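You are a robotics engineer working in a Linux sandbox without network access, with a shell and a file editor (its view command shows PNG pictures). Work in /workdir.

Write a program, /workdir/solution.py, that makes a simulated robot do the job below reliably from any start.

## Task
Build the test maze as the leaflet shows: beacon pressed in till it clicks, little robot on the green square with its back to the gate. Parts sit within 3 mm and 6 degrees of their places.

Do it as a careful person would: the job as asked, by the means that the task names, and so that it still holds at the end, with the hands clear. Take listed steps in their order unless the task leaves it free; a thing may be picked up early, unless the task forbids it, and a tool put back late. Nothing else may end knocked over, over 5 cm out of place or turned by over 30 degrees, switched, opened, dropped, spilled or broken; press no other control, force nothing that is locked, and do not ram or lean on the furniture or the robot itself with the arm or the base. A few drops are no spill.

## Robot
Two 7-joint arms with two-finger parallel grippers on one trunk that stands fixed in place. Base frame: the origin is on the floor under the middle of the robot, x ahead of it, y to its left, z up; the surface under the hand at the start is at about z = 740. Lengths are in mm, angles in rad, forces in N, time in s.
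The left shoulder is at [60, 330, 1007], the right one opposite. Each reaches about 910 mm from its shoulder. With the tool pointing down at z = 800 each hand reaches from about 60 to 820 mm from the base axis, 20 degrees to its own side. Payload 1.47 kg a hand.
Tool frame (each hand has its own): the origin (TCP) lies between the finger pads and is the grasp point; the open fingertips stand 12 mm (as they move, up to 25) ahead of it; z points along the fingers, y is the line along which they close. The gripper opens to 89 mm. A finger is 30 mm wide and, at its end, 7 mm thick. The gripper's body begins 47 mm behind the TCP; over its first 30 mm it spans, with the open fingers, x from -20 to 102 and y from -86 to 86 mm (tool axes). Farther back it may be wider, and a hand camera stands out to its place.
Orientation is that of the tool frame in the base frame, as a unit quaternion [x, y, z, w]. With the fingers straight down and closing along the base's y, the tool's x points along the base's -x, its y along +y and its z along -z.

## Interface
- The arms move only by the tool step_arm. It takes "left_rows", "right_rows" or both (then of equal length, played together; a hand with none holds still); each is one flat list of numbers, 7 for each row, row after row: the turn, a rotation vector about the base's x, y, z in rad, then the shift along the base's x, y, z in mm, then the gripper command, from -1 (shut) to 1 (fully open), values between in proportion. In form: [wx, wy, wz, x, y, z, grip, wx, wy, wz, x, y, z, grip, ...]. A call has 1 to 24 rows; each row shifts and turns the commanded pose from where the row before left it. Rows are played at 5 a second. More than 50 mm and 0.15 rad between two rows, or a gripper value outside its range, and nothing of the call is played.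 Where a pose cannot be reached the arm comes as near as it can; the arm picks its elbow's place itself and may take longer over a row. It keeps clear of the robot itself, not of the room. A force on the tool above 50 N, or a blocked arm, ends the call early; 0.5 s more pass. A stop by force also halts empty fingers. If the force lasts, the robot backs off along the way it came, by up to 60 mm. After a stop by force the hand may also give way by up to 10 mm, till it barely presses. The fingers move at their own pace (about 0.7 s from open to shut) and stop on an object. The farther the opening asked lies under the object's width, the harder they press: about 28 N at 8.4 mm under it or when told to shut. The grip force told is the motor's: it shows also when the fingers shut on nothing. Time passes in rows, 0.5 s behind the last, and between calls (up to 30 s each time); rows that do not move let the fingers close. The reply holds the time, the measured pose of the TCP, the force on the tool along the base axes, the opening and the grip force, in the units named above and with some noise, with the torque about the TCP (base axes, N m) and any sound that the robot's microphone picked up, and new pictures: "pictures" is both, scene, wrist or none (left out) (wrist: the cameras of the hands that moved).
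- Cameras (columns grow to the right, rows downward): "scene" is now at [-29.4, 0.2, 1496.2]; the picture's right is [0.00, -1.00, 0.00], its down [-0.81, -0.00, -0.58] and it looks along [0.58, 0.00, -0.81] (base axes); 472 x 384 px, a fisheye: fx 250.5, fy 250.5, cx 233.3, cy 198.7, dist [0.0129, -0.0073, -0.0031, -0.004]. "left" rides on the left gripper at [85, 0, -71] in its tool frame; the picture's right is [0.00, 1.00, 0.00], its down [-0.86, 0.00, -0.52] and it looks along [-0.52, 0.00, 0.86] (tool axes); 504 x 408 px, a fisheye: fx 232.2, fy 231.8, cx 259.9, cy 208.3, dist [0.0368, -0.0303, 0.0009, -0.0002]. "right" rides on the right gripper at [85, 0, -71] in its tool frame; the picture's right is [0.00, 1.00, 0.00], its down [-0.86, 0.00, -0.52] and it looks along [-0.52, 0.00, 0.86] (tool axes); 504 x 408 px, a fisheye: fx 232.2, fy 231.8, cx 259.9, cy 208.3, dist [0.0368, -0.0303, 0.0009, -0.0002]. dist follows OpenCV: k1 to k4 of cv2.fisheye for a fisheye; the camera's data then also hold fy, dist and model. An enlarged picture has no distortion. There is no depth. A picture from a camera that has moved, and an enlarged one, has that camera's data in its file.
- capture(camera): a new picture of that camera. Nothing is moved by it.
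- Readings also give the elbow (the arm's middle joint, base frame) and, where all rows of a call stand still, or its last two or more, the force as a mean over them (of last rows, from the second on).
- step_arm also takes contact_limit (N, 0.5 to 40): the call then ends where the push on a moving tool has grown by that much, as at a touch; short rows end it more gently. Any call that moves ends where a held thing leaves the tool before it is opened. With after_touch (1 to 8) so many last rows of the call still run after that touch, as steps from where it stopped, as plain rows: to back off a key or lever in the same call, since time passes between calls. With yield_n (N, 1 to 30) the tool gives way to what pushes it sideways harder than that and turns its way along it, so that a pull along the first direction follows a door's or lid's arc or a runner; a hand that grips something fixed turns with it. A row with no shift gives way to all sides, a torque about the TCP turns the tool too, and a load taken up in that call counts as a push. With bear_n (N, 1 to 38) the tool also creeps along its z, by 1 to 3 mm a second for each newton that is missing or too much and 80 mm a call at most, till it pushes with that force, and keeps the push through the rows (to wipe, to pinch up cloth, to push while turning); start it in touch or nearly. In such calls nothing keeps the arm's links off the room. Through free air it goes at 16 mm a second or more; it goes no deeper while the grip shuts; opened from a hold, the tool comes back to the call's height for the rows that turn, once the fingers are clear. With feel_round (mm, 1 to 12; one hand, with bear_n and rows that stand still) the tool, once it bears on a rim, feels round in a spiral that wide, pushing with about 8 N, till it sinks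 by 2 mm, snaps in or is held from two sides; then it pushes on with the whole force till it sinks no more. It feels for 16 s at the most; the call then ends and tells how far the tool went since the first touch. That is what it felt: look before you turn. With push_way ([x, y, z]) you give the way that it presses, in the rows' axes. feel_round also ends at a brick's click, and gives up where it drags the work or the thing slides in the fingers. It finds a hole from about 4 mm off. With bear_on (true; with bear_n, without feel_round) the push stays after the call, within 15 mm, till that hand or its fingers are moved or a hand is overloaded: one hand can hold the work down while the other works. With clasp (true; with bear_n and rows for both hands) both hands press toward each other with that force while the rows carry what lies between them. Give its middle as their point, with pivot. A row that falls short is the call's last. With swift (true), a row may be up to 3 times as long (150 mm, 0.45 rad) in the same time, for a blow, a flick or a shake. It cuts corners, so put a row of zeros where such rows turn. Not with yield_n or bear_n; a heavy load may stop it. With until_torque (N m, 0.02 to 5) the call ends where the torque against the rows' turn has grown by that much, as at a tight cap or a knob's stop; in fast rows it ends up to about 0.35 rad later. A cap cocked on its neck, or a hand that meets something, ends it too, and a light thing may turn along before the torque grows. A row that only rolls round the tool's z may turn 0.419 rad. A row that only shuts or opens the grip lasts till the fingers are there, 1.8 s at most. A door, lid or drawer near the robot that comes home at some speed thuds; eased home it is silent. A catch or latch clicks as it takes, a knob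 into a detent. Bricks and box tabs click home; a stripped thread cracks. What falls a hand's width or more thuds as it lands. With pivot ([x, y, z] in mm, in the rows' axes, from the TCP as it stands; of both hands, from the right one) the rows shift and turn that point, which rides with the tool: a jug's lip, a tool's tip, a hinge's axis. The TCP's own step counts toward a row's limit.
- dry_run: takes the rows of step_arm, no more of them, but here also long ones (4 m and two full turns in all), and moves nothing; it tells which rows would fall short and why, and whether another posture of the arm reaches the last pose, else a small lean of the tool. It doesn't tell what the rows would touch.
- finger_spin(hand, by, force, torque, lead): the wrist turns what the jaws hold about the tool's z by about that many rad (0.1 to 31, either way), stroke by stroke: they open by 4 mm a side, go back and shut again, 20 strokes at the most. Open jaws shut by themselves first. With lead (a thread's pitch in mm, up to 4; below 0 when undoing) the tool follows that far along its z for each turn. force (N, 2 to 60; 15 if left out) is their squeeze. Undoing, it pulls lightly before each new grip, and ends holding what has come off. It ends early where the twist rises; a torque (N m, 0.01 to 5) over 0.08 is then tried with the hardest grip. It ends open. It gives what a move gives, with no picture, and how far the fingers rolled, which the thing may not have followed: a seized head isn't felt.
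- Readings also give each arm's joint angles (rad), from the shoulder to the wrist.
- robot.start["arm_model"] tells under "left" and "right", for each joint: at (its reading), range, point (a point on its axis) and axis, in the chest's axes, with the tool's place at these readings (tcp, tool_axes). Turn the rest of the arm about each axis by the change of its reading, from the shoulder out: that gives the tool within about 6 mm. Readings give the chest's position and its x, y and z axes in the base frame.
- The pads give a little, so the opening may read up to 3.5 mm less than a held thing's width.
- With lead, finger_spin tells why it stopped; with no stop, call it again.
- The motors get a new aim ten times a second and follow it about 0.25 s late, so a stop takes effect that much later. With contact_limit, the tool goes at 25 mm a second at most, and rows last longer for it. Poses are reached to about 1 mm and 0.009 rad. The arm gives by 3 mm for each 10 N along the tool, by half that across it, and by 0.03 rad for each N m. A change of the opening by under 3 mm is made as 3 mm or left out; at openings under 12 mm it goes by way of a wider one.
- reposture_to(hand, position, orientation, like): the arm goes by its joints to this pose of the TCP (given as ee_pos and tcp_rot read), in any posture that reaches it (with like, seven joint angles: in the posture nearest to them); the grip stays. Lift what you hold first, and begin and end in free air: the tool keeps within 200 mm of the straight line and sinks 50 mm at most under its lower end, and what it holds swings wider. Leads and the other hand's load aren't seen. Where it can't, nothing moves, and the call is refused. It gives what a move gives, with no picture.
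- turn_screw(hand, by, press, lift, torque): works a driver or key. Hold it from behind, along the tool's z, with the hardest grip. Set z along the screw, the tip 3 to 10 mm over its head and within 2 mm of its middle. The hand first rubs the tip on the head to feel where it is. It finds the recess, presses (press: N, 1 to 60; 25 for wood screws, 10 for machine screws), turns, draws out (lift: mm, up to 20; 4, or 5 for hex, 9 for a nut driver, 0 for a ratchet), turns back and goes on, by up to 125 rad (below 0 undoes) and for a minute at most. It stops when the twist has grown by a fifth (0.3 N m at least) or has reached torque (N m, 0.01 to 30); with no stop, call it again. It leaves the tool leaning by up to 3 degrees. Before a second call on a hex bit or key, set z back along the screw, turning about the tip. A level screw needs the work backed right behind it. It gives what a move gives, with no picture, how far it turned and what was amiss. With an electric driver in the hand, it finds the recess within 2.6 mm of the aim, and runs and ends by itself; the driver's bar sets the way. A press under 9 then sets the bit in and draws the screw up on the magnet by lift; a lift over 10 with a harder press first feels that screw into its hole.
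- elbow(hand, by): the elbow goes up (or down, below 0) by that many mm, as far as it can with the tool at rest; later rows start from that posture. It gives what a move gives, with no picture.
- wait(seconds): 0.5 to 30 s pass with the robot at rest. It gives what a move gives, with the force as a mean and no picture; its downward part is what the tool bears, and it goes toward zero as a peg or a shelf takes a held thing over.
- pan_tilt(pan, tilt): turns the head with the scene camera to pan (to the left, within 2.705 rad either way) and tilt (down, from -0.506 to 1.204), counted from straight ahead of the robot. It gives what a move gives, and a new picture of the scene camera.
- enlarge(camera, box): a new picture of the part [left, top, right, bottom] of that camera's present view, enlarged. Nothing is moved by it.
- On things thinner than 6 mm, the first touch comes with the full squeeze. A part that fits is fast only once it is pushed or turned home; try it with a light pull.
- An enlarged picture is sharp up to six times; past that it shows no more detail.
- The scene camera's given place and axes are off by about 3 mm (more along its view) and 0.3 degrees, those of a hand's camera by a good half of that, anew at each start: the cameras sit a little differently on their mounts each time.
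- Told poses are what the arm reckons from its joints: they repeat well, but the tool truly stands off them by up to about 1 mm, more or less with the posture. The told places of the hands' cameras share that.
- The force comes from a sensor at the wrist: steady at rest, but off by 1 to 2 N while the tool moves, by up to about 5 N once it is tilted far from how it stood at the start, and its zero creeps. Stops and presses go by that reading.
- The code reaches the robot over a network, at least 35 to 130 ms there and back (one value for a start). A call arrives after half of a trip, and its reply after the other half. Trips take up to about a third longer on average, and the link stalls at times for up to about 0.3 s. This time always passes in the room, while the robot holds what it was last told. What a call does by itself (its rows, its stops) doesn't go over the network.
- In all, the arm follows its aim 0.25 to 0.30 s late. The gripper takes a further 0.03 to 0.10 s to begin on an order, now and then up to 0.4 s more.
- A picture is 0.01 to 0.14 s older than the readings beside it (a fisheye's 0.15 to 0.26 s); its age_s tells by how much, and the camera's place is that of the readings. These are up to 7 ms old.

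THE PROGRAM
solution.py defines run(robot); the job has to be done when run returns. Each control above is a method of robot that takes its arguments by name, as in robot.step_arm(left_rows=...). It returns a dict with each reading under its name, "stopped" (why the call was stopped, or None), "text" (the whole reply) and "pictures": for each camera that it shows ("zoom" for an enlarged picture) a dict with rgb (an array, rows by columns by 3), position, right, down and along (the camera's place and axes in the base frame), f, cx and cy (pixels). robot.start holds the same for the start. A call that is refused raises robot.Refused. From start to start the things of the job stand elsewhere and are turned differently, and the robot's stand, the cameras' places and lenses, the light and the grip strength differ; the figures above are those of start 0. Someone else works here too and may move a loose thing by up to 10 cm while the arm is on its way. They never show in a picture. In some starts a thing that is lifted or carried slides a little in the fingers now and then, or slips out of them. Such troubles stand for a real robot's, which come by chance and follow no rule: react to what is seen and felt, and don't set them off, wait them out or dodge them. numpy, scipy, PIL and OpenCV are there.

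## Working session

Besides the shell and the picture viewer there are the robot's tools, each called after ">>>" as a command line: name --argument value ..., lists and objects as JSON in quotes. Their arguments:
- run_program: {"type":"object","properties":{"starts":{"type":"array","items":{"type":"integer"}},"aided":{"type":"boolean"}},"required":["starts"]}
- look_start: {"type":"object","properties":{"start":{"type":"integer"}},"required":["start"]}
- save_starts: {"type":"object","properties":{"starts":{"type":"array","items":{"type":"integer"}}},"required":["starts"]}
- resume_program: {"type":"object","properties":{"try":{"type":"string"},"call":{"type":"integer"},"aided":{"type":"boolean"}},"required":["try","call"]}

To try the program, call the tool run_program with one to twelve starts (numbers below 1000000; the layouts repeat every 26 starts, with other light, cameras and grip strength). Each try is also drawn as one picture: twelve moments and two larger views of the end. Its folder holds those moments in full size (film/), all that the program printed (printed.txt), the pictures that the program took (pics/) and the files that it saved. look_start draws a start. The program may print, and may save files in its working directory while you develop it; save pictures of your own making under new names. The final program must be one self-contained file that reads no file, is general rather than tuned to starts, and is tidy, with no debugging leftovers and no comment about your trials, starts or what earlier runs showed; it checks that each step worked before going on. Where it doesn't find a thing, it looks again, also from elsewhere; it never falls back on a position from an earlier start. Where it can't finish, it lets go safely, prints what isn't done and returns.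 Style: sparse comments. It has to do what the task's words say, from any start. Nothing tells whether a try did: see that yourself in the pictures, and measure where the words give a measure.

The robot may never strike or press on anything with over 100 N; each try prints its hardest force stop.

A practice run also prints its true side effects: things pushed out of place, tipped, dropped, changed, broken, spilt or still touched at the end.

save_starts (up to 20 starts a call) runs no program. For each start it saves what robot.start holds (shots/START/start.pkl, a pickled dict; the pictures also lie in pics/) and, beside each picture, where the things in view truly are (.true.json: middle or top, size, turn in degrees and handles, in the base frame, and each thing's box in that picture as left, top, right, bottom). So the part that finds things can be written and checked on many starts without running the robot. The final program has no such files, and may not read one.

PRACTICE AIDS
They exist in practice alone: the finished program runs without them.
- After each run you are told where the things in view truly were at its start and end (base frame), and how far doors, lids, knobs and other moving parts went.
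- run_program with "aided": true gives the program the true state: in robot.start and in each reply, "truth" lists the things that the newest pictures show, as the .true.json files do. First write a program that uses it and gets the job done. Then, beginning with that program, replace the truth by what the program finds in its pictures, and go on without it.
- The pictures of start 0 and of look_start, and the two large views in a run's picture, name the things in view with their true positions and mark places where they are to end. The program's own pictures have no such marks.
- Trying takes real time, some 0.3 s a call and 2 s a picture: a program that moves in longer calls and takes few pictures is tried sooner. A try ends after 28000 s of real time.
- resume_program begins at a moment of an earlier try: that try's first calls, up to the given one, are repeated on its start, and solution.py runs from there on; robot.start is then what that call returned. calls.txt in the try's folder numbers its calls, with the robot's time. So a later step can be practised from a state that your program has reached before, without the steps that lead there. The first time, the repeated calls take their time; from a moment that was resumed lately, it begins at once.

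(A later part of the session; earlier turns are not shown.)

```bash
cd /workdir; cat src/30_vision.py
```

```text
# ---------------------------------------------------------------- pictures

def blur(image, sigma):
    return cv2.GaussianBlur(image, (0, 0), sigma)


def grown(mask, pixels):
    return cv2.dilate(mask, cv2.getStructuringElement(cv2.MORPH_ELLIPSE, (2 * pixels + 1,) * 2))


def sample(image, uv):
    uv = uv.astype(np.float32)
    return cv2.remap(image, uv[..., 0], uv[..., 1], cv2.INTER_LINEAR, borderMode=cv2.BORDER_REPLICATE)


def colour_maps(image):
    """How well each pixel fits each colour, in a picture balanced so that the table is neutral."""
    hue, saturation, value = cv2.split(cv2.cvtColor(image + np.float32(0.01), cv2.COLOR_RGB2HSV))
    hue = np.where(hue > 300, hue - 360, hue)

    def band(a, b, c, d):
        return np.minimum(ramp(hue, a, b), ramp(hue, d, c))

    maps = [band(-20, 5, 70, 95) * ramp(saturation, 0.05, 0.14) * ramp(saturation, 0.52, 0.42),
            band(-30, -18, 13, 19) * ramp(saturation, 0.33, 0.48),
            band(72, 88, 150, 175) * ramp(saturation, 0.12, 0.22) * ramp(saturation * value, 0.02, 0.04),
            band(36, 41, 58, 68) * ramp(saturation, 0.4, 0.58),
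            band(11, 16, 28, 34) * ramp(saturation, 0.72, 0.84),
            band(185, 200, 240, 260) * ramp(saturation, 0.13, 0.25),
            band(18, 24, 40, 46) * ramp(saturation, 0.38, 0.48) * ramp(saturation, 0.92, 0.8)]
    lit = [ramp(value, 0.022, 0.035) if colour == BLUE else ramp(value, 0.05, 0.09) for colour in range(DARK)]
    return np.dstack([m * share for m, share in zip(maps, lit)] + [ramp(value, 0.3, 0.2)]).astype(np.float32)


class View:
    """A pinhole picture. `known` marks, colour by colour, what things already found account for."""

    def __init__(self, image, pose, focal, centre, valid=None, known=None):
        self.image, self.pose, self.focal, self.centre = image, pose, focal, np.array(centre, float)
        self.size = np.array(image.shape[1::-1])
        self.valid = np.ones(image.shape[:2], np.float32) if valid is None else valid
        self.known = np.zeros(image.shape[:2] + (PLAIN + 1,), np.uint8) if known is None else known
        self.hand, self.floor = [], None

    @property
    def eye(self):
        return self.pose[:3, 3]

    @property
    def matrix(self):
        K = np.array([[self.focal, 0, self.centre[0]], [0, self.focal, self.centre[1]], [0, 0, 1]])
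        return K @ inverse(self.pose)[:3]

    def project(self, points):
        p = points @ self.matrix[:, :3].T + self.matrix[:, 3]
        return p[..., :2] / np.maximum(p[..., 2:], 1)

    def rays(self, uv):
        xy = (np.asarray(uv, float) - self.centre) / self.focal
        return np.concatenate([xy, np.ones_like(xy[..., :1])], -1) @ self.pose[:3, :3].T

    def on_level(self, uv, z):
        rays = self.rays(uv)
        return self.eye + rays * (z - self.eye[2]) / np.minimum(rays[..., 2:], -0.05)

    def grain(self, point):
        """Millimetres to the pixel at a point."""
        return max((point - self.eye) @ self.pose[:3, 2], 1) / self.focal

    def shows(self, points, margin=0):
        uv = self.project(points)
        inside = ((uv >= margin) & (uv <= self.size - 1 - margin)).all(-1)
        u, v = np.moveaxis(np.clip(uv, 0, self.size - 1).astype(int), -1, 0)
        return inside & (self.valid[v, u] > 0.5)

    def patch(self, point, radius, grain):
        """The surroundings of a point at about that many millimetres to the pixel."""
        own = self.grain(point)
        stretch = norm(point - self.eye) / (own * self.focal)
        middle, reach = self.project(point), 1.15 * radius * stretch / own + 3
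        low = np.clip(middle - reach, 0, self.size).astype(int)
        high = np.clip(middle + reach, 0, self.size).astype(int)
        scale = min(1.0, own / grain)
        if ((high - low) * scale).min() < 6:
            return None

        def cut(image):
            image = np.ascontiguousarray(image[low[1]:high[1], low[0]:high[0]])
            layers = [cv2.resize(c, None, fx=scale, fy=scale, interpolation=cv2.INTER_AREA) for c in cv2.split(image)]
            return cv2.merge(layers)

        patch = View(cut(self.image), self.pose, self.focal * scale, (self.centre - low + 0.5) * scale - 0.5,
                     cut(self.valid), cut(self.known))
        patch.hand, patch.floor = self.hand, self.floor
        return patch

    def ahead(self, corners):
        """The part of a polygon that lies in front of the camera."""
        depths = (corners - self.eye) @ self.pose[:3, 2] - 15
        if depths.min() > 0:
            return corners
        kept = []
        for a, b, s, t in zip(corners, np.roll(corners, -1, 0), depths, np.roll(depths, -1)):
            kept += [a] * int(s > 0) + ([a + (b - a) * s / (s - t)] if s * t < 0 else [])
        return np.array(kept)

    def mark(self, things, margin=1.5):
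        """Notes which colours these things put where."""
        for thing in things:
            layers = {}
            for solid in thing.shape.solids:
                for corners, normal, colour in solid.faces:
                    corners = self.ahead(apply(thing.pose, corners))
                    if len(corners) and (self.eye - corners[0]) @ thing.pose[:3, :3] @ normal > 0:
                        colour = PLAIN if thing.kind == 'leaflet' else colour
                        layers.setdefault(colour, []).append(np.clip(self.project(corners), -3e4, 3e4))
            pixels = int(np.clip(round(margin / self.grain(thing.middle)), 1, 12))
            for colour, outlines in layers.items():
                points = np.vstack(outlines)
                low = np.clip(points.min(0) - pixels - 1, 0, self.size).astype(int)
                high = np.clip(points.max(0) + pixels + 2, 0, self.size).astype(int)
                if (high > low).all():
                    layer = np.zeros((high - low)[::-1], np.uint8)
                    for outline in outlines:
                        cv2.fillConvexPoly(layer, np.round((outline - low) * 8).astype(np.int32), 255, shift=3)
                    self.known[low[1]:high[1], low[0]:high[0], colour] |= grown(layer, pixels)
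        known = self.known[::4, ::4]
        ground = (known[..., DARK] > 0) & (known.sum(2) == 255) & (self.valid[::4, ::4] > 0.5)
        if ground.sum() > 50:
            self.floor = np.percentile(self.image[::4, ::4][ground].mean(1), 80)

    def evidence(self):
        """Per colour: +1 where it shows unexplained, 0 where a known thing may hide it, else -1.

        Two more layers hold the strength and the doubled direction of unexplained edges."""
        image = blur(self.image, 0.7)
        colours, known = colour_maps(image), self.known.astype(np.float32) / 255
        unsure = 0.0
        if self.floor:
            unsure = known[..., DARK] * colours[..., GREY] * ramp(image.mean(2) / self.floor, 1.7, 1.3)
            colours[..., GREY] -= unsure
        explained = np.maximum((colours * known[..., :PLAIN])[..., :WOOD].max(2), known[..., PLAIN])
        explained = np.maximum(explained, known[..., GREY] * (1 - colours[..., RED:WOOD].max(2)))
        fresh = colours[..., :DARK] * (1 - known[..., :DARK]) * (1 - known[..., PLAIN:])
        faces = fresh - (1 - colours[..., :DARK]) * (1 - explained[..., None])
        faces[..., GREY] = np.minimum(faces[..., GREY] + 0.7 * unsure, fresh[..., GREY])
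        root = np.sqrt(image)
        gx, gy = cv2.Sobel(root, -1, 1, 0) / 8, cv2.Sobel(root, -1, 0, 1) / 8
        xx, yy, xy = (gx * gx).mean(2), (gy * gy).mean(2), (gx * gy).mean(2)
        gain = 1 / (np.maximum(xx + yy, 0.5 * grown(xx + yy, 1)) + 0.012 ** 2) * (1 - explained)
        edges = np.dstack([(xx - yy) * gain, 2 * xy * gain])
        return np.dstack([faces, edges]) * self.valid[..., None]


def mosaic(tiles, level, xs, ys, grain):
    """Pictures from one place, joined into one that looks straight down."""
    eye = tiles[0].eye
    pose = frame(eye, np.array([-Y, -X, -Z]).T)
    size = int((ys[1] - ys[0]) / grain), int((xs[1] - xs[0]) / grain)
    whole = View(np.zeros(size[::-1] + (3,), np.float32), pose, (eye[2] - level) / grain,
                 ((ys[1] - eye[1]) / grain, (xs[1] - eye[0]) / grain))
    total = np.zeros(size[::-1], np.float32)
    for tile in tiles:
        warp = whole.matrix[:, :3] @ np.linalg.inv(tile.matrix[:, :3])
        u, v = (np.minimum(np.arange(n), np.arange(n)[::-1]).astype(np.float32) for n in tile.size)
        weight = cv2.warpPerspective(np.outer(v, u) * (tile.focal / 1000) ** 3, warp, size).astype(np.float32)
        whole.image += cv2.warpPerspective(tile.image, warp, size) * weight[..., None]
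        total += weight
    whole.image /= total[..., None] + 1e-9
    whole.valid = cv2.erode((total > 0).astype(np.float32), np.ones((9, 9)))
    whole.hand = tiles[0].hand
    return whole


# ---------------------------------------------------------------- fitting shapes to pictures

def blocked(points, eye, planes, slack):
    """Which points convex solids, grown by slack, hide from the eye."""
    if not len(planes) or not len(points):
        return np.zeros(len(points), bool)
    normals = planes[..., :3].reshape(-1, 3).T.astype(np.float32)
    start = (points.astype(np.float32) @ normals).reshape(len(points), *planes.shape[:2]) + planes[..., 3] - slack
    end = planes[..., :3] @ eye + planes[..., 3] - slack
    with np.errstate(divide='ignore', invalid='ignore'):
        t = start / (start - end)
    enter = np.where(start > 0, np.where(end < 0, t, 2), 0).max(2)
    leave = np.where((start <= 0) & (end > 0), t, 1).min(2)
    return (enter < leave).any(1)


def box_planes(boxes, halves):
    normals = np.concatenate([boxes[:, :3, :3], -boxes[:, :3, :3]], 2).transpose(0, 2, 1)
    offsets = -(normals @ boxes[:, :3, 3:])[..., 0] - np.tile(halves, 2)
    return np.concatenate([normals, offsets[..., None]], 2)


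def in_sight(shape, pose, points, view, others):
    """Which of a shape's points are seen, past itself, the hand and other things."""
    world = apply(pose, points)
    seen = view.shows(world, 3)
    boxes, halves = boxes_in(list(others) + view.hand)
    middle = apply(pose, shape.middle[None])[0]
    line = view.eye - middle
    along = np.clip((boxes[:, :3, 3] - middle) @ line / (line @ line), 0, 1)
    near = norm(middle + along[:, None] * line - boxes[:, :3, 3]) < shape.radius + norm(halves)
    towards = world[seen] + 2.0 * unit(view.eye - world[seen])
    seen[seen] = ~blocked(towards, view.eye, box_planes(boxes[near], halves[near]), 0.3)
    seen[seen] = ~blocked(points[seen], apply(inverse(pose), view.eye[None])[0], shape.planes, -0.02)
    return seen


def outline(edges, eyes):
    """Which edge samples show as lines from each eye: creases and silhouettes."""
    left, right = (eyes @ edges[:, k:k + 3].T > (edges[:, :3] * edges[:, k:k + 3]).sum(1) for k in (6, 9))
    sharp = (edges[:, 6:9] * edges[:, 9:12]).sum(1) < 0.75
    return (left ^ right) | (left & right & sharp)


def thinned(rows, weights, count):
    """About `count` of the rows, drawn evenly by weight, and the weight each stands for."""
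    if len(rows) <= count:
        return rows, weights
    marks = (np.arange(count) + 0.5) / count * weights.sum()
    order = np.argsort((np.arange(len(rows)) * 0.618034) % 1)
    return rows[order[np.searchsorted(np.cumsum(weights[order]), marks)]], np.full(count, weights.sum() / count)


class Matcher:
    """Rates poses of a shape near a point against some views."""
    COLOUR_WEIGHT = np.array([0.6, 3, 1.5, 1.5, 2.5, 1.5, 1])
    EDGE_WEIGHT = 3.0

    def __init__(self, views, point, radius, grain):
        patches = [view.patch(point, radius, grain) for view in views]
        self.layers = [(p, np.pad(p.evidence(), ((1, 1), (1, 1), (0, 0)))) for p in patches if p is not None]
        self.samples, self.local = [], False

    def choose(self, shape, count, pose=None, others=(), tint=1.0):
        """Picks the samples to use; with a pose, those seen at that pose. Tint weighs colours against edges."""
        self.samples, self.local = [], pose is not None
        for view, _ in self.layers:
            spots, edges = shape.spots, shape.edges
            if pose is not None:
                eye = apply(inverse(pose), view.eye[None])
                spots = spots[((eye - spots[:, :3]) * spots[:, 3:6]).sum(1) > 0]
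                edges = edges[outline(edges, eye)[0]]
                spots = spots[in_sight(shape, pose, spots[:, :3], view, others)]
                edges = edges[in_sight(shape, pose, edges[:, :3], view, others)]
            spots, areas = thinned(spots, abs(spots[:, 6]) * self.COLOUR_WEIGHT[spots[:, 7].astype(int)], count)
            self.samples.append((spots, tint * areas * np.sign(spots[:, 6])) + thinned(edges, edges[:, 12], count))
        return self

    def rate(self, poses):
        """The score of each pose, and the most that it could have scored."""
        score, most = np.zeros(len(poses)), np.full(len(poses), 1e-9)
        for (view, maps), (spots, areas, edges, lengths) in zip(self.layers, self.samples):
            M = (view.matrix @ poses).astype(np.float32)
            eyes = apply(inverse(poses), view.eye[None])[:, 0]

            def locate(points):
                p = M[..., :3] @ points.T.astype(np.float32) + M[..., 3:]
                u, v = p[:, 0] / p[:, 2], p[:, 1] / p[:, 2]
                column = np.clip(u + 1.5, 0, maps.shape[1] - 1).astype(np.intp)
                row = np.clip(v + 1.5, 0, maps.shape[0] - 1).astype(np.intp)
                return u, v, (row * maps.shape[1] + column) * maps.shape[2]

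            facing = eyes @ spots[:, 3:6].T - (spots[:, :3] * spots[:, 3:6]).sum(1)
            weights = np.maximum(facing / norm(eyes)[:, None], 0) * areas
            score += (maps.take(locate(spots[:, :3])[2] + spots[:, 7].astype(np.intp)) * weights).sum(1)
            most += abs(weights).sum(1)
            u, v, index = locate(edges[:, :3])
            d = M[..., :3] @ edges[:, 3:6].T.astype(np.float32)
            du, dv = d[:, 0] - u * d[:, 2], d[:, 1] - v * d[:, 2]
            square = du * du + dv * dv + 1e-6
            response = (maps.take(index + DARK) * (dv * dv - du * du) - maps.take(index + DARK + 1) * 2 * du * dv) / square
            weights = outline(edges, eyes) * lengths * np.minimum(np.sqrt(square) / view.focal, 1) * self.EDGE_WEIGHT
            score += (response * weights).sum(1)
            most += weights.sum(1)
        return score, most

    def best(self, poses):
        return poses[self.ranking(poses)]

    def ranking(self, poses):
        score, most = np.hstack([self.rate(poses[i:i + 2000]) for i in range(0, len(poses) + 1, 2000)])
        return np.argsort(-score / most if self.local else -score)

    def climb(self, shape, pose, spread, rounds=5, count=150, axes=np.eye(3)):
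        """Cross-entropy search about a pose; spread is in mm and degrees along the given axes."""
        about = apply(pose, shape.middle[None])[0]
        mean, deviation = np.zeros(6), np.array(spread, float) * np.repeat([1, np.pi / 180], 3)
        basis = np.kron(np.eye(2), axes).T
        for _ in range(rounds):
            steps = mean + RNG.standard_normal((count, 6)) * deviation
            steps[0] = mean
            best = steps[self.ranking(nudged(pose, steps @ basis, about))[:count // 12]]
            mean, deviation = best.mean(0), 0.7 * best.std(0) + 0.25 * deviation
        return nudged(pose, mean @ basis, about)


def edge_offsets(view, points, tangents, reach):
    """How far from each point, across its edge, the picture has one; and how much to trust that."""
    uv = view.project(points)
    along = unit(view.project(points + 0.1 * tangents) - uv)
    across = along[:, ::-1] * (1, -1)
    steps = np.arange(-reach - 1.5, reach + 1.6, 0.5)
    lines = uv[:, None] + steps[:, None] * across[:, None]
    profile = sum(sample(view.smooth, lines + k * along[:, None]) for k in (-1.5, 0, 1.5)) / 3
    slope = norm(profile[:, 2:] - profile[:, :-2]) / np.sqrt(3)
    before, peak, after = slope[:, :-2], slope[:, 1:-1], slope[:, 2:]
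    offsets = steps[2:-2] + 0.25 * (before - after) / np.minimum(before - 2 * peak + after, -1e-9)
    strength = peak ** 2 / (peak ** 2 + 0.012 ** 2) * (peak >= before) * (peak > after)
    choice = (strength * np.exp(-0.5 * np.minimum((offsets / (0.6 * reach)) ** 2, 50))).argmax(1)
    rows = np.arange(len(uv))
    return uv, across, np.clip(offsets[rows, choice], -reach, reach), strength[rows, choice]


def refine(shape, pose, views, others, prior, spread, axes=np.eye(3), about=None, reach=1.5):
    """Fits a shape's edges to the views' edges, held to a prior pose. Gives the pose and the share that fits."""
    if about is None:
        about = apply(prior, shape.middle[None])[0]
    stiffness = np.kron(np.eye(2), axes).T / (np.array(spread) * np.repeat([1, np.pi / 180], 3))[:, None]
    sets = []
    for view in views:
        edges = shape.edges[outline(shape.edges, apply(inverse(pose), view.eye[None]))[0]]
        edges = edges[in_sight(shape, pose, edges[:, :3], view, others)]
        if len(edges) >= 6:
            if not hasattr(view, 'smooth'):
                view.smooth = blur(view.image, 0.8)
            sets.append((view, edges))
    share = 0.0
    for distance in (reach, reach, 0.7 * reach, 0.5 * reach, 0.4, 0.3, 0.3) if sets else ():
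        rows, values, fits = [], [], []
        for view, edges in sets:
            points = apply(pose, edges[:, :3])
            grain = view.grain(points.mean(0))
            pixels = max(distance / grain, 1.5)
            uv, across, offset, strength = edge_offsets(view, points, edges[:, 3:6] @ pose[:3, :3].T, round(2 * pixels) / 2)
            slope = np.stack([((view.project(points + 0.01 * e) - uv) * across).sum(1) * 100 for e in np.eye(3)], 1)
            weight = np.sqrt(strength / (1 + (2.5 * offset / pixels) ** 2)) / max(1.0, 0.25 / grain)
            rows.append(np.hstack([slope, np.cross(points - about, slope)]) * weight[:, None])
            values.append(offset * weight)
            fits.append((abs(offset) < max(0.8, 0.3 / grain)) * (strength > 0.4))
        change = pose @ inverse(prior)
        error = np.r_[apply(change, about[None])[0] - about, rotvec(change[:3, :3])]
        A, b = np.vstack(rows + [stiffness]), np.concatenate(values + [-stiffness @ error])
        pose = nudged(pose, np.linalg.solve(A.T @ A, A.T @ b), about)
        share = np.concatenate(fits).mean()
    return pose, share


def sight_axes(sight, side):
    """Two axes across a line of sight, the second near `side`, and one along it."""
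    across = unit(np.cross(side, sight))
    return np.array([across, np.cross(unit(sight), across), unit(sight)]).T


def fit_held(part, view, axes, others):
    """The pose of a held part, which may have slid between the pads, and the share of its edges that show."""
    shape, prior = part.shape, part.pose
    fits = [refine(shape, prior, [view], others, prior, (1, 1, 0.15, 0.3, 0.4, 0.3),
                   sight_axes(part.middle - view.eye, axes[:, 1]), reach=1.0)]
    matcher = Matcher([view], part.middle, shape.radius + 20, 0.7).choose(shape, 200, prior, others, tint=0)
    slides = RNG.standard_normal((6000, 6)) * (4, 0, 4, 0, 0.14, 0) * RNG.uniform(0.3, 1.5, (6000, 1))
    for pose in distinct(matcher.best(nudged(prior, slides @ np.kron(np.eye(2), axes).T, part.middle))[:300], 5, 3):
        pose = matcher.climb(shape, pose, (1, 0, 1, 0, 2, 0), 3, 100, axes)
        pose, share = refine(shape, pose, [view], others, pose, (1.5, 0.5, 1.5, 0.5, 2, 0.5), axes, reach=1.0)
        pose = nearest_twin('beacon', pose, prior) if part.kind == 'beacon' else pose
        fits.append((pose, share - 0.08 - 0.004 * apart(pose, prior)))
    log('  fits', [(round(float(apart(p, prior)), 1), round(float(s), 2)) for p, s in fits])
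    return max(fits, key=lambda fit: fit[1])
```

```bash
cd /workdir; cat src/40_arm.py src/45_scene.py
```

```text
# ---------------------------------------------------------------- the arm and the hand

UPPER, FORE, WRIST = np.array([52.5, 0, 293]), np.array([-77.5, 0, 342.5]), np.array([-76, 0, 246.8])
FULL_OPEN = 89.0


def spin(axis, angles):
    c, s = np.cos(angles), np.sin(angles)
    R = np.zeros(np.shape(angles) + (3, 3))
    i, j = (axis + 1) % 3, (axis + 2) % 3
    R[..., axis, axis], R[..., i, i], R[..., j, j], R[..., j, i], R[..., i, j] = 1, c, c, s, -s
    return R


def wrapped(angles):
    return (angles + np.pi) % (2 * np.pi) - np.pi


class Arm:
    """Kinematics of one arm. The left arm's roll joints count the other way round."""

    def __init__(self, hand, start):
        model = start['arm_model'][hand]
        self.side = 1 if hand == 'left' else -1
        self.signs = np.array([-self.side, 1] * 3 + [-self.side])
        self.shoulder = np.array(model['point'][0]) + start['chest position']
        self.low, self.high = np.array(model['range']).T

    def chain(self, joints):
        """The tool's pose, and each joint's axis and a point on it."""
        q = joints * self.signs
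        R, p = np.eye(3), np.broadcast_to(self.shoulder, q.shape[:-1] + (3,))
        axes, points = [], []
        for i, link in enumerate((None, None, UPPER, FORE, None, WRIST, None)):
            axis = 1 if i % 2 else 2
            R = R @ spin(axis, q[..., i])
            axes.append(R[..., axis] * self.signs[i])
            points.append(p)
            if link is not None:
                p = p + R @ link
        return frame(p, R @ spin(2, np.pi)), np.stack(axes, -2), np.stack(points, -2)

    def tool(self, joints):
        return self.chain(joints)[0]

    def margin(self, joints):
        """How far a posture is from the joints' limits, from stretched and from folded."""
        limits = np.minimum(joints - self.low, self.high - joints).min(-1)
        return np.minimum(limits, np.minimum(joints[..., 3] - 0.42, 2.95 - joints[..., 3]))

    def postures(self, tools):
        """The best posture for each tool pose and its cost, which is infinite out of reach."""
        q7 = np.linspace(-2.85, 2.85, 77)
        R6 = tools[:, None, :3, :3] @ spin(2, -np.pi - q7)
        reach = tools[:, None, :3, 3] - R6 @ WRIST - self.shoulder
        length, pivot = norm(reach), R6[..., 1]
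        cosine = (length ** 2 - UPPER @ UPPER - FORE @ FORE) / (2 * norm(UPPER) * norm(FORE))
        q4 = np.arccos(np.clip(cosine, -1, 1)) + np.arctan2(UPPER[0], UPPER[2]) - np.arctan2(FORE[0], FORE[2])
        local = spin(1, -q4) @ UPPER + FORE
        flat = reach - (reach * pivot).sum(-1, keepdims=True) * pivot
        share = local[..., 2] / norm(flat)
        possible = (abs(cosine) < 1) & (abs(share) < 1)
        rest = np.sqrt(np.maximum(1 - share ** 2, 0))
        options, costs = [], []
        for swing in (-1, 1):
            forearm = unit(flat) * share[..., None] + swing * rest[..., None] * np.cross(pivot, unit(flat))
            across = unit((reach - local[..., 2:] * forearm) * np.sign(local[..., :1]))
            R4 = np.stack([across, np.cross(forearm, across), forearm], -1)
            R3, wrist = R4 @ spin(1, -q4), np.swapaxes(R4, -1, -2) @ R6
            q5 = np.arctan2(-wrist[..., 0, 1], wrist[..., 1, 1])
            q6 = np.arctan2(-wrist[..., 2, 0], wrist[..., 2, 2])
            elbow = R3 @ UPPER
            for flip in (-1, 1):
                q = np.stack([np.arctan2(flip * R3[..., 1, 2], flip * R3[..., 0, 2]),
                              flip * np.arccos(np.clip(R3[..., 2, 2], -1, 1)),
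                              np.arctan2(flip * R3[..., 2, 1], -flip * R3[..., 2, 0]),
                              q4, q5, q6, np.broadcast_to(q7, q4.shape)], -1) * self.signs
                margin = self.margin(q)
                cost = (0.12 * q[..., 0] ** 2 + 0.25 * q[..., 2] ** 2 + 0.12 * q[..., 4] ** 2 + 0.03 * q[..., 6] ** 2
                        + 3 * ramp(margin, 0.55, 0.15) ** 2 + 0.8 * ramp(q6, 0.35, -0.3)
                        + 2 * ramp(elbow[..., 2], 150, -100))
                options.append(q)
                costs.append(np.where(possible & (margin > 0.15) & (elbow[..., 2] > -50), cost, np.inf))
        options, costs = np.concatenate(options, 1), np.concatenate(costs, 1)
        best, rows = costs.argmin(1), np.arange(len(tools))
        return options[rows, best], costs[rows, best]

    def follow(self, joints, tools, steps=8):
        """Where the joints go when the tool moves straight to other poses; and whether it gets there."""
        start = self.tool(joints)
        shift, spin_by = difference(tools, start)
        fine = np.ones(len(joints), bool)
        for share in np.r_[np.arange(1, steps + 1) / steps, 1, 1]:
            aim = frame(start[:, :3, 3] + share * shift, rotation(share * spin_by) @ start[:, :3, :3])
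            tool, axes, points = self.chain(joints)
            J = np.concatenate([np.cross(axes, tool[:, None, :3, 3] - points) / 300, axes], -1)
            offset, twist = difference(aim, tool)
            error = np.concatenate([offset / 300, twist], -1)[..., None]
            change = (J @ np.linalg.solve(np.swapaxes(J, 1, 2) @ J + 1e-4 * np.eye(6), error))[..., 0]
            joints = joints + np.clip(change, -0.3, 0.3)
            fine &= self.margin(joints) > 0.1
        return joints, fine & (norm(difference(tools, self.tool(joints))[0]) < 0.5)

    def spheres(self, joints):
        """Centres and radii of spheres that cover the arm from the elbow to the flange."""
        tool, _, points = self.chain(joints)
        elbow, wrist = points[..., 3, :], points[..., 4, :]
        flange = [tool[..., :3, 3] - back * tool[..., :3, 2] for back in (185, 225, 260)]
        centres = [elbow + share * (wrist - elbow) for share in (0, 0.25, 0.5, 0.75, 1)] + flange
        centres.append((wrist + flange[-1]) / 2)
        return np.stack(centres, -2), np.array([75, 90, 80, 75, 70, 48, 50, 52, 60])


def fingertip(width):
    """How far the fingertips stand ahead of the grasp point."""
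    return np.sqrt(55 ** 2 - (width / 2 - 9) ** 2) - 30.04


PAD_LENGTH, PAD_HALF = 38.0, 15.5
HAND_BODY = [(span(23), span(52), (-85, -46)), (span(32), span(52), (-125, -85)), (span(38), span(48), (-170, -125)),
             ((-58, -33), span(18), (-126, -84)), ((72, 103), span(23), (-102, -60)), ((30, 80), span(16), (-130, -84))]


def hand_boxes(width, gap=0.0):
    """Boxes that cover the hand while each finger goes from a width out by a gap; the first two are the pads."""
    near, far = width / 2, min(width / 2 + gap, FULL_OPEN / 2)
    front, back = fingertip(2 * near), fingertip(2 * far)
    finger = [(span(PAD_HALF), (near, far + 7), (back - PAD_LENGTH, front)),
              (span(9), (near + 7, far + 13.5), (back - 42, front - 7.5)),
              (span(15.5), (near + 2, far + 20), (back - 58, front - 38)),
              (span(7.5), (near + 12, far + 33), (back - 75, front - 50)),
              (span(7.5), (near + 25, max(far + 42, 62)), (back - 100, front - 64))]
    return boxes_of(*[(x, np.multiply(ys, s), z) for x, ys, z in finger for s in (-1, 1)], *HAND_BODY)


class Hand:
    """The parts of the hand that hide things from its camera."""
    kind = 'hand'

    def __init__(self, pose, width):
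        self.pose, self.shape = pose, self
        self.boxes, self.halves = (part[:11] for part in hand_boxes(width))
        self.middle = pose[:3, 3]

    @property
    def solids(self):
        extents = self.boxes[:, :3, 3, None] + self.halves[..., None] * (-1, 1)
        return [block(*extent, PLAIN) for extent in extents]


# ---------------------------------------------------------------- what stands on the table

WALL_RESTS = [np.eye(4), turn(X, 90), turn(X, 180), turn(Y, 90)]
RESTS = {'post': [np.eye(4), turn(Y, 90), turn(Y, 180)], 'wall': WALL_RESTS, 'gate': WALL_RESTS[:2] + WALL_RESTS[3:],
         'beacon': [np.eye(4), turn(Y, 90)],
         'robot': [np.eye(4), turn(X, 109), turn(X, -109), turn(Y, -95), turn(Y, 110.5)]}
SHOWN_BY = {GREY: ('post', 'wall'), RED: ('post', 'wall'), GREEN: ('gate',), YELLOW: ('beacon',), BLUE: ('robot',)}


def balance(view):
    """Gains that make the table neutral; they are applied to the view."""
    pixels = np.log(view.image[(view.valid > 0.5) & (view.known.max(2) == 0)][::20] + 0.01)
    tints = pixels - pixels[:, 1:2]
    tint = np.median(tints, 0)
    for spread in (0.1, 0.06, 0.04):
        tint = np.median(tints[norm(tints - tint) <= max(spread, norm(tints - tint).min())], 0)
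    gains = np.exp(-tint).astype(np.float32)
    view.image *= gains
    return gains


def locate(kind, views, poses, spread, others=()):
    """The best of these poses of a large thing, refined; None if it doesn't fit."""
    shape, places = SHAPES[kind], apply(poses, SHAPES[kind].middle[None])[:, 0]
    matcher = Matcher(views, places.mean(0), shape.radius + norm(np.ptp(places, axis=0)) / 2, 3.5)
    starts = distinct(matcher.choose(shape, 200, poses[len(poses) // 2]).best(poses)[:100], 5, 4)
    middle = apply(starts[0], shape.middle[None])[0]
    matcher = Matcher(views, middle, shape.radius + 30, 1.5).choose(shape, 400, starts[0], others)
    pose = matcher.best(np.array([matcher.climb(shape, start, (4, 4, 0, 0, 0, 2), 6) for start in starts]))[0]
    pose, _ = refine(shape, pose, views, others, pose, spread, reach=2.5)
    score, most = matcher.rate(pose[None])
    return Thing(kind, pose) if score[0] > 0.35 * most[0] else None


def right_way_up(pose, views):
    """The gate's pose, turned over if need be: its tongues are square at the top and chamfered at the foot."""
    poses = np.array([pose, pose @ frame(HEIGHT * Z) @ turn(X, 180)])
    corners = apply(poses, combinations((-36.3, 36.3), (-2, 0, 2), (33.2, 33.8)))
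    green = np.mean([colour_maps(sample(view.image, view.project(corners)))[..., GREEN] for view in views], (0, 2))
    return poses[(green + 0.3 * poses[:, 2, 2] + (0.08, 0)).argmax()]


def lowest(kind, pose):
    return apply(pose, SHAPES[kind].corners)[..., 2].min(-1)


class Scene:
    """The fixtures and the parts, as last seen."""

    def __init__(self, board):
        self.board, self.fixtures, self.parts = board, [board], []
        self.table = board.pose[2, 3] - SLAB
        self.limits = np.array([(250, 950), (-650, 650)])

    def loose(self, kind=None):
        return [part for part in self.parts if part.goal is None and kind in (None, part.kind)]

    def placed(self, kind=None):
        return [part for part in self.parts if part.goal is not None and kind in (None, part.kind)]

    def lacking(self):
        return [kind for kind, count in PARTS.items() if sum(part.kind == kind for part in self.parts) < count]

    def on_board(self, part):
        return (abs(apply(inverse(self.board.pose), part.middle[None])[0, :2]) < (1.5 * PITCH + 8, 2 * PITCH + 8)).all()

    def move_board(self, pose):
        self.board.pose = pose
        for part in self.placed():
            part.pose = pose @ part.goal

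    def things(self, *but):
        return [thing for thing in self.fixtures + self.parts if thing not in but]

    def find_fixtures(self, views):
        x, y, _ = self.board.pose[:3, 3]
        for view in views:
            view.known[:] = 0
            view.mark([self.board] + view.hand)
        grid = combinations(np.arange(150, 300, 5) + x, np.arange(-252, 253, 7) + y, [self.table + 5], range(-8, 9, 2))
        poses = frame(grid[:, :3]) @ turn(Z, grid[:, 3]) @ turn(Y, 30)
        found = [locate('leaflet', views, poses, (3, 3, 0.3, 0.05, 0.3, 2), self.fixtures)]
        for kind in ('wall holder', 'post holder'):
            grid = combinations(np.arange(-80, 81, 10) + x, np.arange(-420, 421, 7) + y, [self.table], range(-20, 21, 5))
            found.append(locate(kind, views, frame(grid[:, :3]) @ turn(Z, grid[:, 3]), (3, 3, 0.1, 0.03, 0.03, 2)))
            for view in views:
                view.mark(filter(None, found), 3)
        self.fixtures = list({thing.kind: thing for thing in self.fixtures + found if thing}.values())

    def find_edges(self, view):
        """Notes how far the table reaches to either side."""
        colours = colour_maps(blur(view.image, 2))
        plain = (colours.max(2) < 0.3) & (view.valid > 0.5)
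        columns = np.flatnonzero(plain.sum(0) > 0.15 * len(plain))
        ends = view.on_level([(columns[-1], 0), (columns[0], 0)], self.table)[:, 1]
        self.limits[1] = ends + (10, -10)

    def support(self, points):
        """The height of what lies under each point."""
        heights = np.full(len(points), self.table)
        for thing in self.fixtures:
            if thing.kind != 'leaflet':
                box, half = thing.pose @ thing.shape.boxes[0], thing.shape.halves[0]
                over = (abs(apply(inverse(box), points)[:, :2]) < half[:2]).all(1)
                heights[over] = box[2, 3] + half[2]
        return heights

    def gap_under(self, kind, pose):
        """How far a part is above the table, the board or a holder; a peg may be in a hole of the last two."""
        corners = apply(pose, SHAPES[kind].corners)
        support = self.support(corners)
        gap = (corners[:, 2] - support).min()
        holed = kind in ('post', 'beacon') and lean(pose) < 10 and support.min() > self.table + PEG
        return gap + PEG * (holed and gap < -PEG / 2)

    def guesses(self, kind, colour, view, uv, count, rests):
        """Poses of a part that put a spot of this colour on a pixel: in these rests, or else lying anyhow."""
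        shape = SHAPES[kind]
        raised = RNG.choice([0, 6, SLAB], count, p=[0.4, 0.2, 0.4]).astype(float)
        if rests:
            odds = np.where(np.arange(len(rests)) < 2, 4, 1)
            poses = turn(Z, RNG.uniform(0, 360, count)) @ RNG.choice(rests, count, p=odds / odds.sum())
        else:
            poses = frame(R=Rotation.from_quat(RNG.standard_normal((count, 4))).as_matrix())
            raised += RNG.uniform(-HEIGHT, HEIGHT, count).clip(0) * (raised == SLAB)
        spots = shape.spots[shape.spots[:, 7] == colour]
        spots = spots[RNG.choice(len(spots), count, p=spots[:, 6] / spots[:, 6].sum())]
        offsets, normals = ((poses[:, :3, :3] @ spots[:, k:k + 3, None])[..., 0] for k in (0, 3))
        ray, heights = view.rays(uv), offsets[:, 2] - lowest(kind, poses)
        poses[:, :3, 3] = view.eye + ray * ((self.table + raised + heights - view.eye[2]) / ray[2])[:, None] - offsets
        under = self.support(apply(poses, shape.middle[None])[:, 0]) - self.table
        return poses[(normals @ ray < 0.2) & np.where(under > 0, raised >= under - 2, raised <= (0 if rests else 6))]

    def improved(self, kind, guesses, matcher, count, spread):
        """The best few different guesses, each improved, with their scores."""
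        shape, trials = SHAPES[kind], []
        poses = matcher.choose(shape, 110).best(guesses)[:400]
        poses = poses[part_clearance(kind, poses, self.things()) > -7]
        while len(poses) and len(trials) < count:
            pose = matcher.climb(shape, poses[0], spread, 5, 120)
            trials.append((matcher.rate(pose[None])[0][0], kind, pose))
            moves = norm(apply(poses, shape.middle[None])[:, 0] - apply(poses[0], shape.middle[None]))
            alike = (poses[:, :3, :3] * poses[0, :3, :3]).sum(1)[:, 0 if kind == 'robot' else 2:].min(1)
            poses = poses[(moves > 8) | (alike < 0.8)]
        return trials

    def fit(self, kind, pose, views, spread, others):
        """A part fitted from a rough pose, with its score and the share of the most that it could score."""
        shape, part = SHAPES[kind], Thing(kind, pose)
        radius = shape.radius + 3 * spread[0]
        matcher = Matcher(views, part.middle, radius, 0.9)
        patches = [patch for patch in (view.patch(part.middle, radius, 0.2) for view in views) if patch]
        if not matcher.layers:
            return part
        eye = min(patches, key=lambda patch: patch.grain(part.middle)).eye

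        def rated(start, play):
            pose, share = refine(shape, start, patches, others, start, play)
            score, most = matcher.choose(shape, 250, pose, others).rate(pose[None])
            return (score[0] / most[0] + share) / 2, score[0], pose

        climbed = matcher.choose(shape, 120, pose, others).climb(shape, pose, spread, 6, 200)
        best = max((rated(start, (2, 2, 2, 3, 3, 5)) for start in (pose, climbed)), key=lambda fit: fit[0])
        level = self.grounded(kind, self.upright(kind, best[2]), eye)
        if level is not None:
            climbed = matcher.choose(shape, 120, level, others).climb(shape, level, (1.5, 1.5, 0, 0, 0, 3), 4, 120)
            resting = max((rated(start, (2, 2, 0.4, 0.1, 0.1, 5)) for start in (level, climbed)), key=lambda fit: fit[0])
            propped = part_clearance(kind, shifted(resting[2], 5 * Z)[None], others)[0] < 1.5
            if resting[0] > best[0] - (0.04 if propped else 0.2):
                best = resting
        part.quality, part.score, pose = best
        grounded = self.grounded(kind, pose, eye)
        part.pose = pose if grounded is None or abs(grounded - pose)[2, 3] < 1 else grounded
        if part_clearance(kind, part.pose[None], others)[0] > 3:
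            afloat, tipping = self.gap_under(kind, part.pose) > 3, level is None and kind != 'robot'
            part.quality *= 0.5 if afloat else 0.7 if tipping else 1.0
        if kind == 'beacon':
            part.pose = min(twins(kind, part.pose), key=lambda twin: twin[2, 0])
        if kind == 'gate':
            part.pose = right_way_up(part.pose, patches)
        return part

    @staticmethod
    def upright(kind, pose):
        """The pose turned level, if that changes it little."""
        ups = {'beacon': [Z, unit(pose[2, :3] * (1, 1, 0))], 'robot': [rest[2, :3] for rest in RESTS['robot']]}
        ups = ups.get(kind, [Z, -Z, X, -X, Y, -Y])
        up = pose[:3, :3] @ max(ups, key=lambda u: pose[2, :3] @ u)
        if up[2] < np.cos(np.radians(25)):
            return None
        return nudged(pose, np.r_[0, 0, 0, unit(np.cross(up, Z)) * np.arccos(min(up[2], 1))],
                      apply(pose, SHAPES[kind].middle[None])[0])

    def grounded(self, kind, pose, eye):
        """The pose moved along the line of sight until it touches the ground, if the eye could mistake the two."""
        if pose is None:
            return None
        sight = eye - apply(pose, SHAPES[kind].middle[None])[0]
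        shift = -self.gap_under(kind, pose) * sight / max(sight[2], 1)
        return shifted(pose, shift) if norm(shift) < 1.5 + 0.035 * norm(sight) else None

    def explain(self, colour, view, uv, views):
        """The part that best accounts for a colour at a pixel, if any does."""
        matcher, parts = Matcher(views, view.on_level(uv, self.table + 25), 95, 1.6), []

        def search(kinds, count, few, rests):
            spread, trials = (3, 3, 2, 4, 4, 8) if rests else (3, 3, 3, 10, 10, 10), []
            for kind in kinds:
                guesses = self.guesses(kind, colour, view, uv, count, rests and RESTS[kind][rests])
                trials += self.improved(kind, guesses, matcher, few, spread)
            trials.sort(key=lambda trial: -trial[0])
            for score, kind, pose in trials[:few]:
                if score > max(50, 0.7 * trials[0][0]):
                    part = self.fit(kind, pose, views, (1.5, 1.5, 2, 4, 4, 4), self.things())
                    if part.quality > (0.5 if colour == GREY else 0.28) and part.score > 120 and self.plausible(part):
                        parts.append(part)
            return trials[0][0] if trials else 0

        def best():
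            return max(parts, key=lambda part: part.score * part.quality, default=None)

        # The little robot hides much of itself, so each of its rests gets its own search.
        if colour == BLUE:
            promise = max(search(['robot'], 5000, 2, slice(i, i + 1)) for i in range(len(RESTS['robot'])))
        else:
            promise = search(SHOWN_BY[colour], 8000, 3, slice(None))
        if promise > 120 and not (parts and best().quality > 0.65):
            search([kind for kind in SHOWN_BY[colour] if kind in self.lacking()], 30000, 5, None)
        return best()

    def plausible(self, part):
        """Whether a part is over the table and isn't inside something else."""
        place = part.middle[:2]
        body = (part.pose @ part.shape.boxes[:1])[None]
        return (((self.limits[:, 0] < place) & (place < self.limits[:, 1])).all()
                and lowest(part.kind, part.pose) > self.table - 5
                and clearance(body, part.shape.halves[0], self.things(part))[0] > -5)

    def discover(self, views, held=(), within=None):
        """Adds parts for the colours that no known thing accounts for."""
        for view in views:
            view.known[:] = 0
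            view.mark(self.things() + view.hand + list(held), 2.5)
        found, tried = [], []
        for colours, least in (((BLUE, YELLOW, GREEN), 0.45), ((RED,), 0.6), ((RED,), 0.22), ((GREY,), 0.6)):
            for view in views:
                for colour, uv in self.peaks(view, colours, least):
                    point = view.on_level(uv, self.table + 25)
                    known = view.known[int(uv[1]), int(uv[0]), colour]
                    if known or (within and not within(point)) or any(norm(point - p) < 14 and c == colour and v is view for c, v, p in tried):
                        continue
                    tried.append((colour, view, point))
                    part = self.explain(colour, view, uv, views)
                    if part:
                        self.parts.append(part)
                        found.append(part)
                        for other in views:
                            other.mark([part], 2.5)
        return found

    def visible(self, thing, view, others):
        """The share of a thing's near side that a view shows."""
        spots = thing.shape.spots[::max(1, len(thing.shape.spots) // 300)]
        spots = spots[((apply(inverse(thing.pose), view.eye[None]) - spots[:, :3]) * spots[:, 3:6]).sum(1) > 0]
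        points = apply(thing.pose, spots[:, :3])
        own = ~blocked(spots[:, :3], apply(inverse(thing.pose), view.eye[None])[0], thing.shape.planes, -0.02)
        return in_sight(thing.shape, thing.pose, spots[own, :3], view, others).mean() if view.shows(points).any() else 0.0

    def follow_fixtures(self, view, held):
        """Puts the fixtures where a close view has them."""
        for thing in self.fixtures:
            others = self.things(thing) + list(held)
            if thing.kind != 'leaflet' and self.visible(thing, view, others) > 0.12:
                matcher = Matcher([view], thing.middle, thing.shape.radius, 1.0).choose(thing.shape, 300, thing.pose, others)
                pose = matcher.climb(thing.shape, thing.pose, (2, 2, 0, 0, 0, 0), 4, 100)
                pose, share = refine(thing.shape, pose, [view], others, thing.pose, (1, 1, 0.01, 0.01, 0.01, 0.1))
                if share > 0.5:
                    thing.pose = pose
        self.move_board(self.board.pose)

    def follow_board(self, views, held=(), search=2.5):
        """Where some views from one place have the board; None if it doesn't show well."""
        board, others = self.board, self.parts + list(held)
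        matcher = Matcher(views, board.middle, board.shape.radius, 1.0).choose(board.shape, 400, board.pose, others)
        steps = np.linspace(-2 * search, 2 * search, 13)
        pose = matcher.best(shifted(board.pose, combinations(steps, steps, [0])))[0]
        pose = matcher.climb(board.shape, pose, (search / 3, search / 3, search, 0, 0, 0.2), 5, 120,
                             sight_axes(board.middle - views[0].eye, Y))
        fits = [refine(board.shape, start, views, others, start, (3, 3, 3, 0.3, 0.3, 0.4)) for start in (board.pose, pose)]
        pose, share = max(fits, key=lambda fit: fit[1])
        log('  board', (pose - board.pose)[:3, 3], np.degrees(difference(pose, board.pose)[1]), '%.2f %.2f' % (fits[0][1], fits[1][1]))
        return pose if share > 0.45 else None

    def seated(self, part, goal, views):
        """Whether some views show a part in its place."""
        place, others, shape = self.board.pose @ goal, self.things(part), part.shape
        matcher = Matcher(views, apply(place, shape.middle[None])[0], shape.radius + 15, 0.5)
        pose = matcher.choose(shape, 250, place, others, tint=0.2).climb(shape, place, (0.7, 0.7, 2, 1, 1, 1))
        fits = [refine(shape, start, views, others, place, (1, 1, 1, 1.5, 1.5, 2), reach=1.0) for start in (place, pose)]
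        pose, share = fits[int(fits[1][1] > fits[0][1] + 0.05)]
        off, turned = misfit(part.kind, pose, place)
        log(' placed', part.kind, (pose - place)[:3, 3], '%.1f %.1f' % (off, turned), '%.2f %.2f' % (fits[0][1], fits[1][1]))
        return share > 0.45 and off < 2.5 and turned < 4.5

    def update(self, view, point, radius, held=()):
        """Brings the loose parts round a point up to date from a close view: refitted, gone or newly seen."""
        def within(place):
            return norm((place - point)[:2]) < radius + 25 and unit(view.eye - place)[2] > 0.3

        self.follow_fixtures(view, held)
        seen, doubtful = [], []
        for part in self.loose():
            others = self.things(part) + list(held)
            share = self.visible(part, view, others)
            if share > 0.35 and within(part.middle):
                view.known[:] = 0
                view.mark(others + view.hand, 1.0)
                again = self.fit(part.kind, part.pose, [view], (2.5, 2.5, 1, 2, 2, 4), others)
                if again.quality > 0.3:
                    part.pose, part.quality = again.pose, again.quality
                    seen.append(part)
                if again.quality < 0.65:
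                    doubtful.append((part, again.quality > 0.4 or share < 0.6))
        self.parts = [part for part in self.parts if part not in dict(doubtful)]
        found = self.discover([view], held, within)
        for part, credible in doubtful:
            heirs = [new for new in found if norm(new.middle - part.middle) < 20]
            for heir in heirs:
                heir.misses = part.misses
                if part in seen and heir.kind == part.kind and heir.quality < part.quality:
                    heir.pose, heir.quality = part.pose, part.quality
            if credible and not heirs:
                self.parts.append(part)

    def peaks(self, view, colours, least):
        """Pixels in the middle of unexplained patches of these colours, the strongest first."""
        centre = view.on_level(view.size / 2, self.table)
        coarse = view.patch(centre, 3000, 1.3)
        evidence, found = np.maximum(coarse.evidence(), 0), []
        grain = coarse.grain(centre)
        for colour in colours:
            strength = blur(evidence[..., colour], 3.2 / grain) * (evidence[..., colour] > 0.5)
            for v, u in np.argwhere((strength > least) & (strength >= grown(strength, int(10 / grain)))):
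                uv = (np.array([u, v]) - coarse.centre) * view.focal / coarse.focal + view.centre
                x, y, _ = view.on_level(uv, self.table + 15)
                if self.limits[0, 0] < x < self.limits[0, 1] and self.limits[1, 0] < y < self.limits[1, 1]:
                    found.append((strength[v, u], colour, np.clip(uv, 0, view.size - 1)))
        return [peak[1:] for peak in sorted(found, key=lambda peak: -peak[0])]
```

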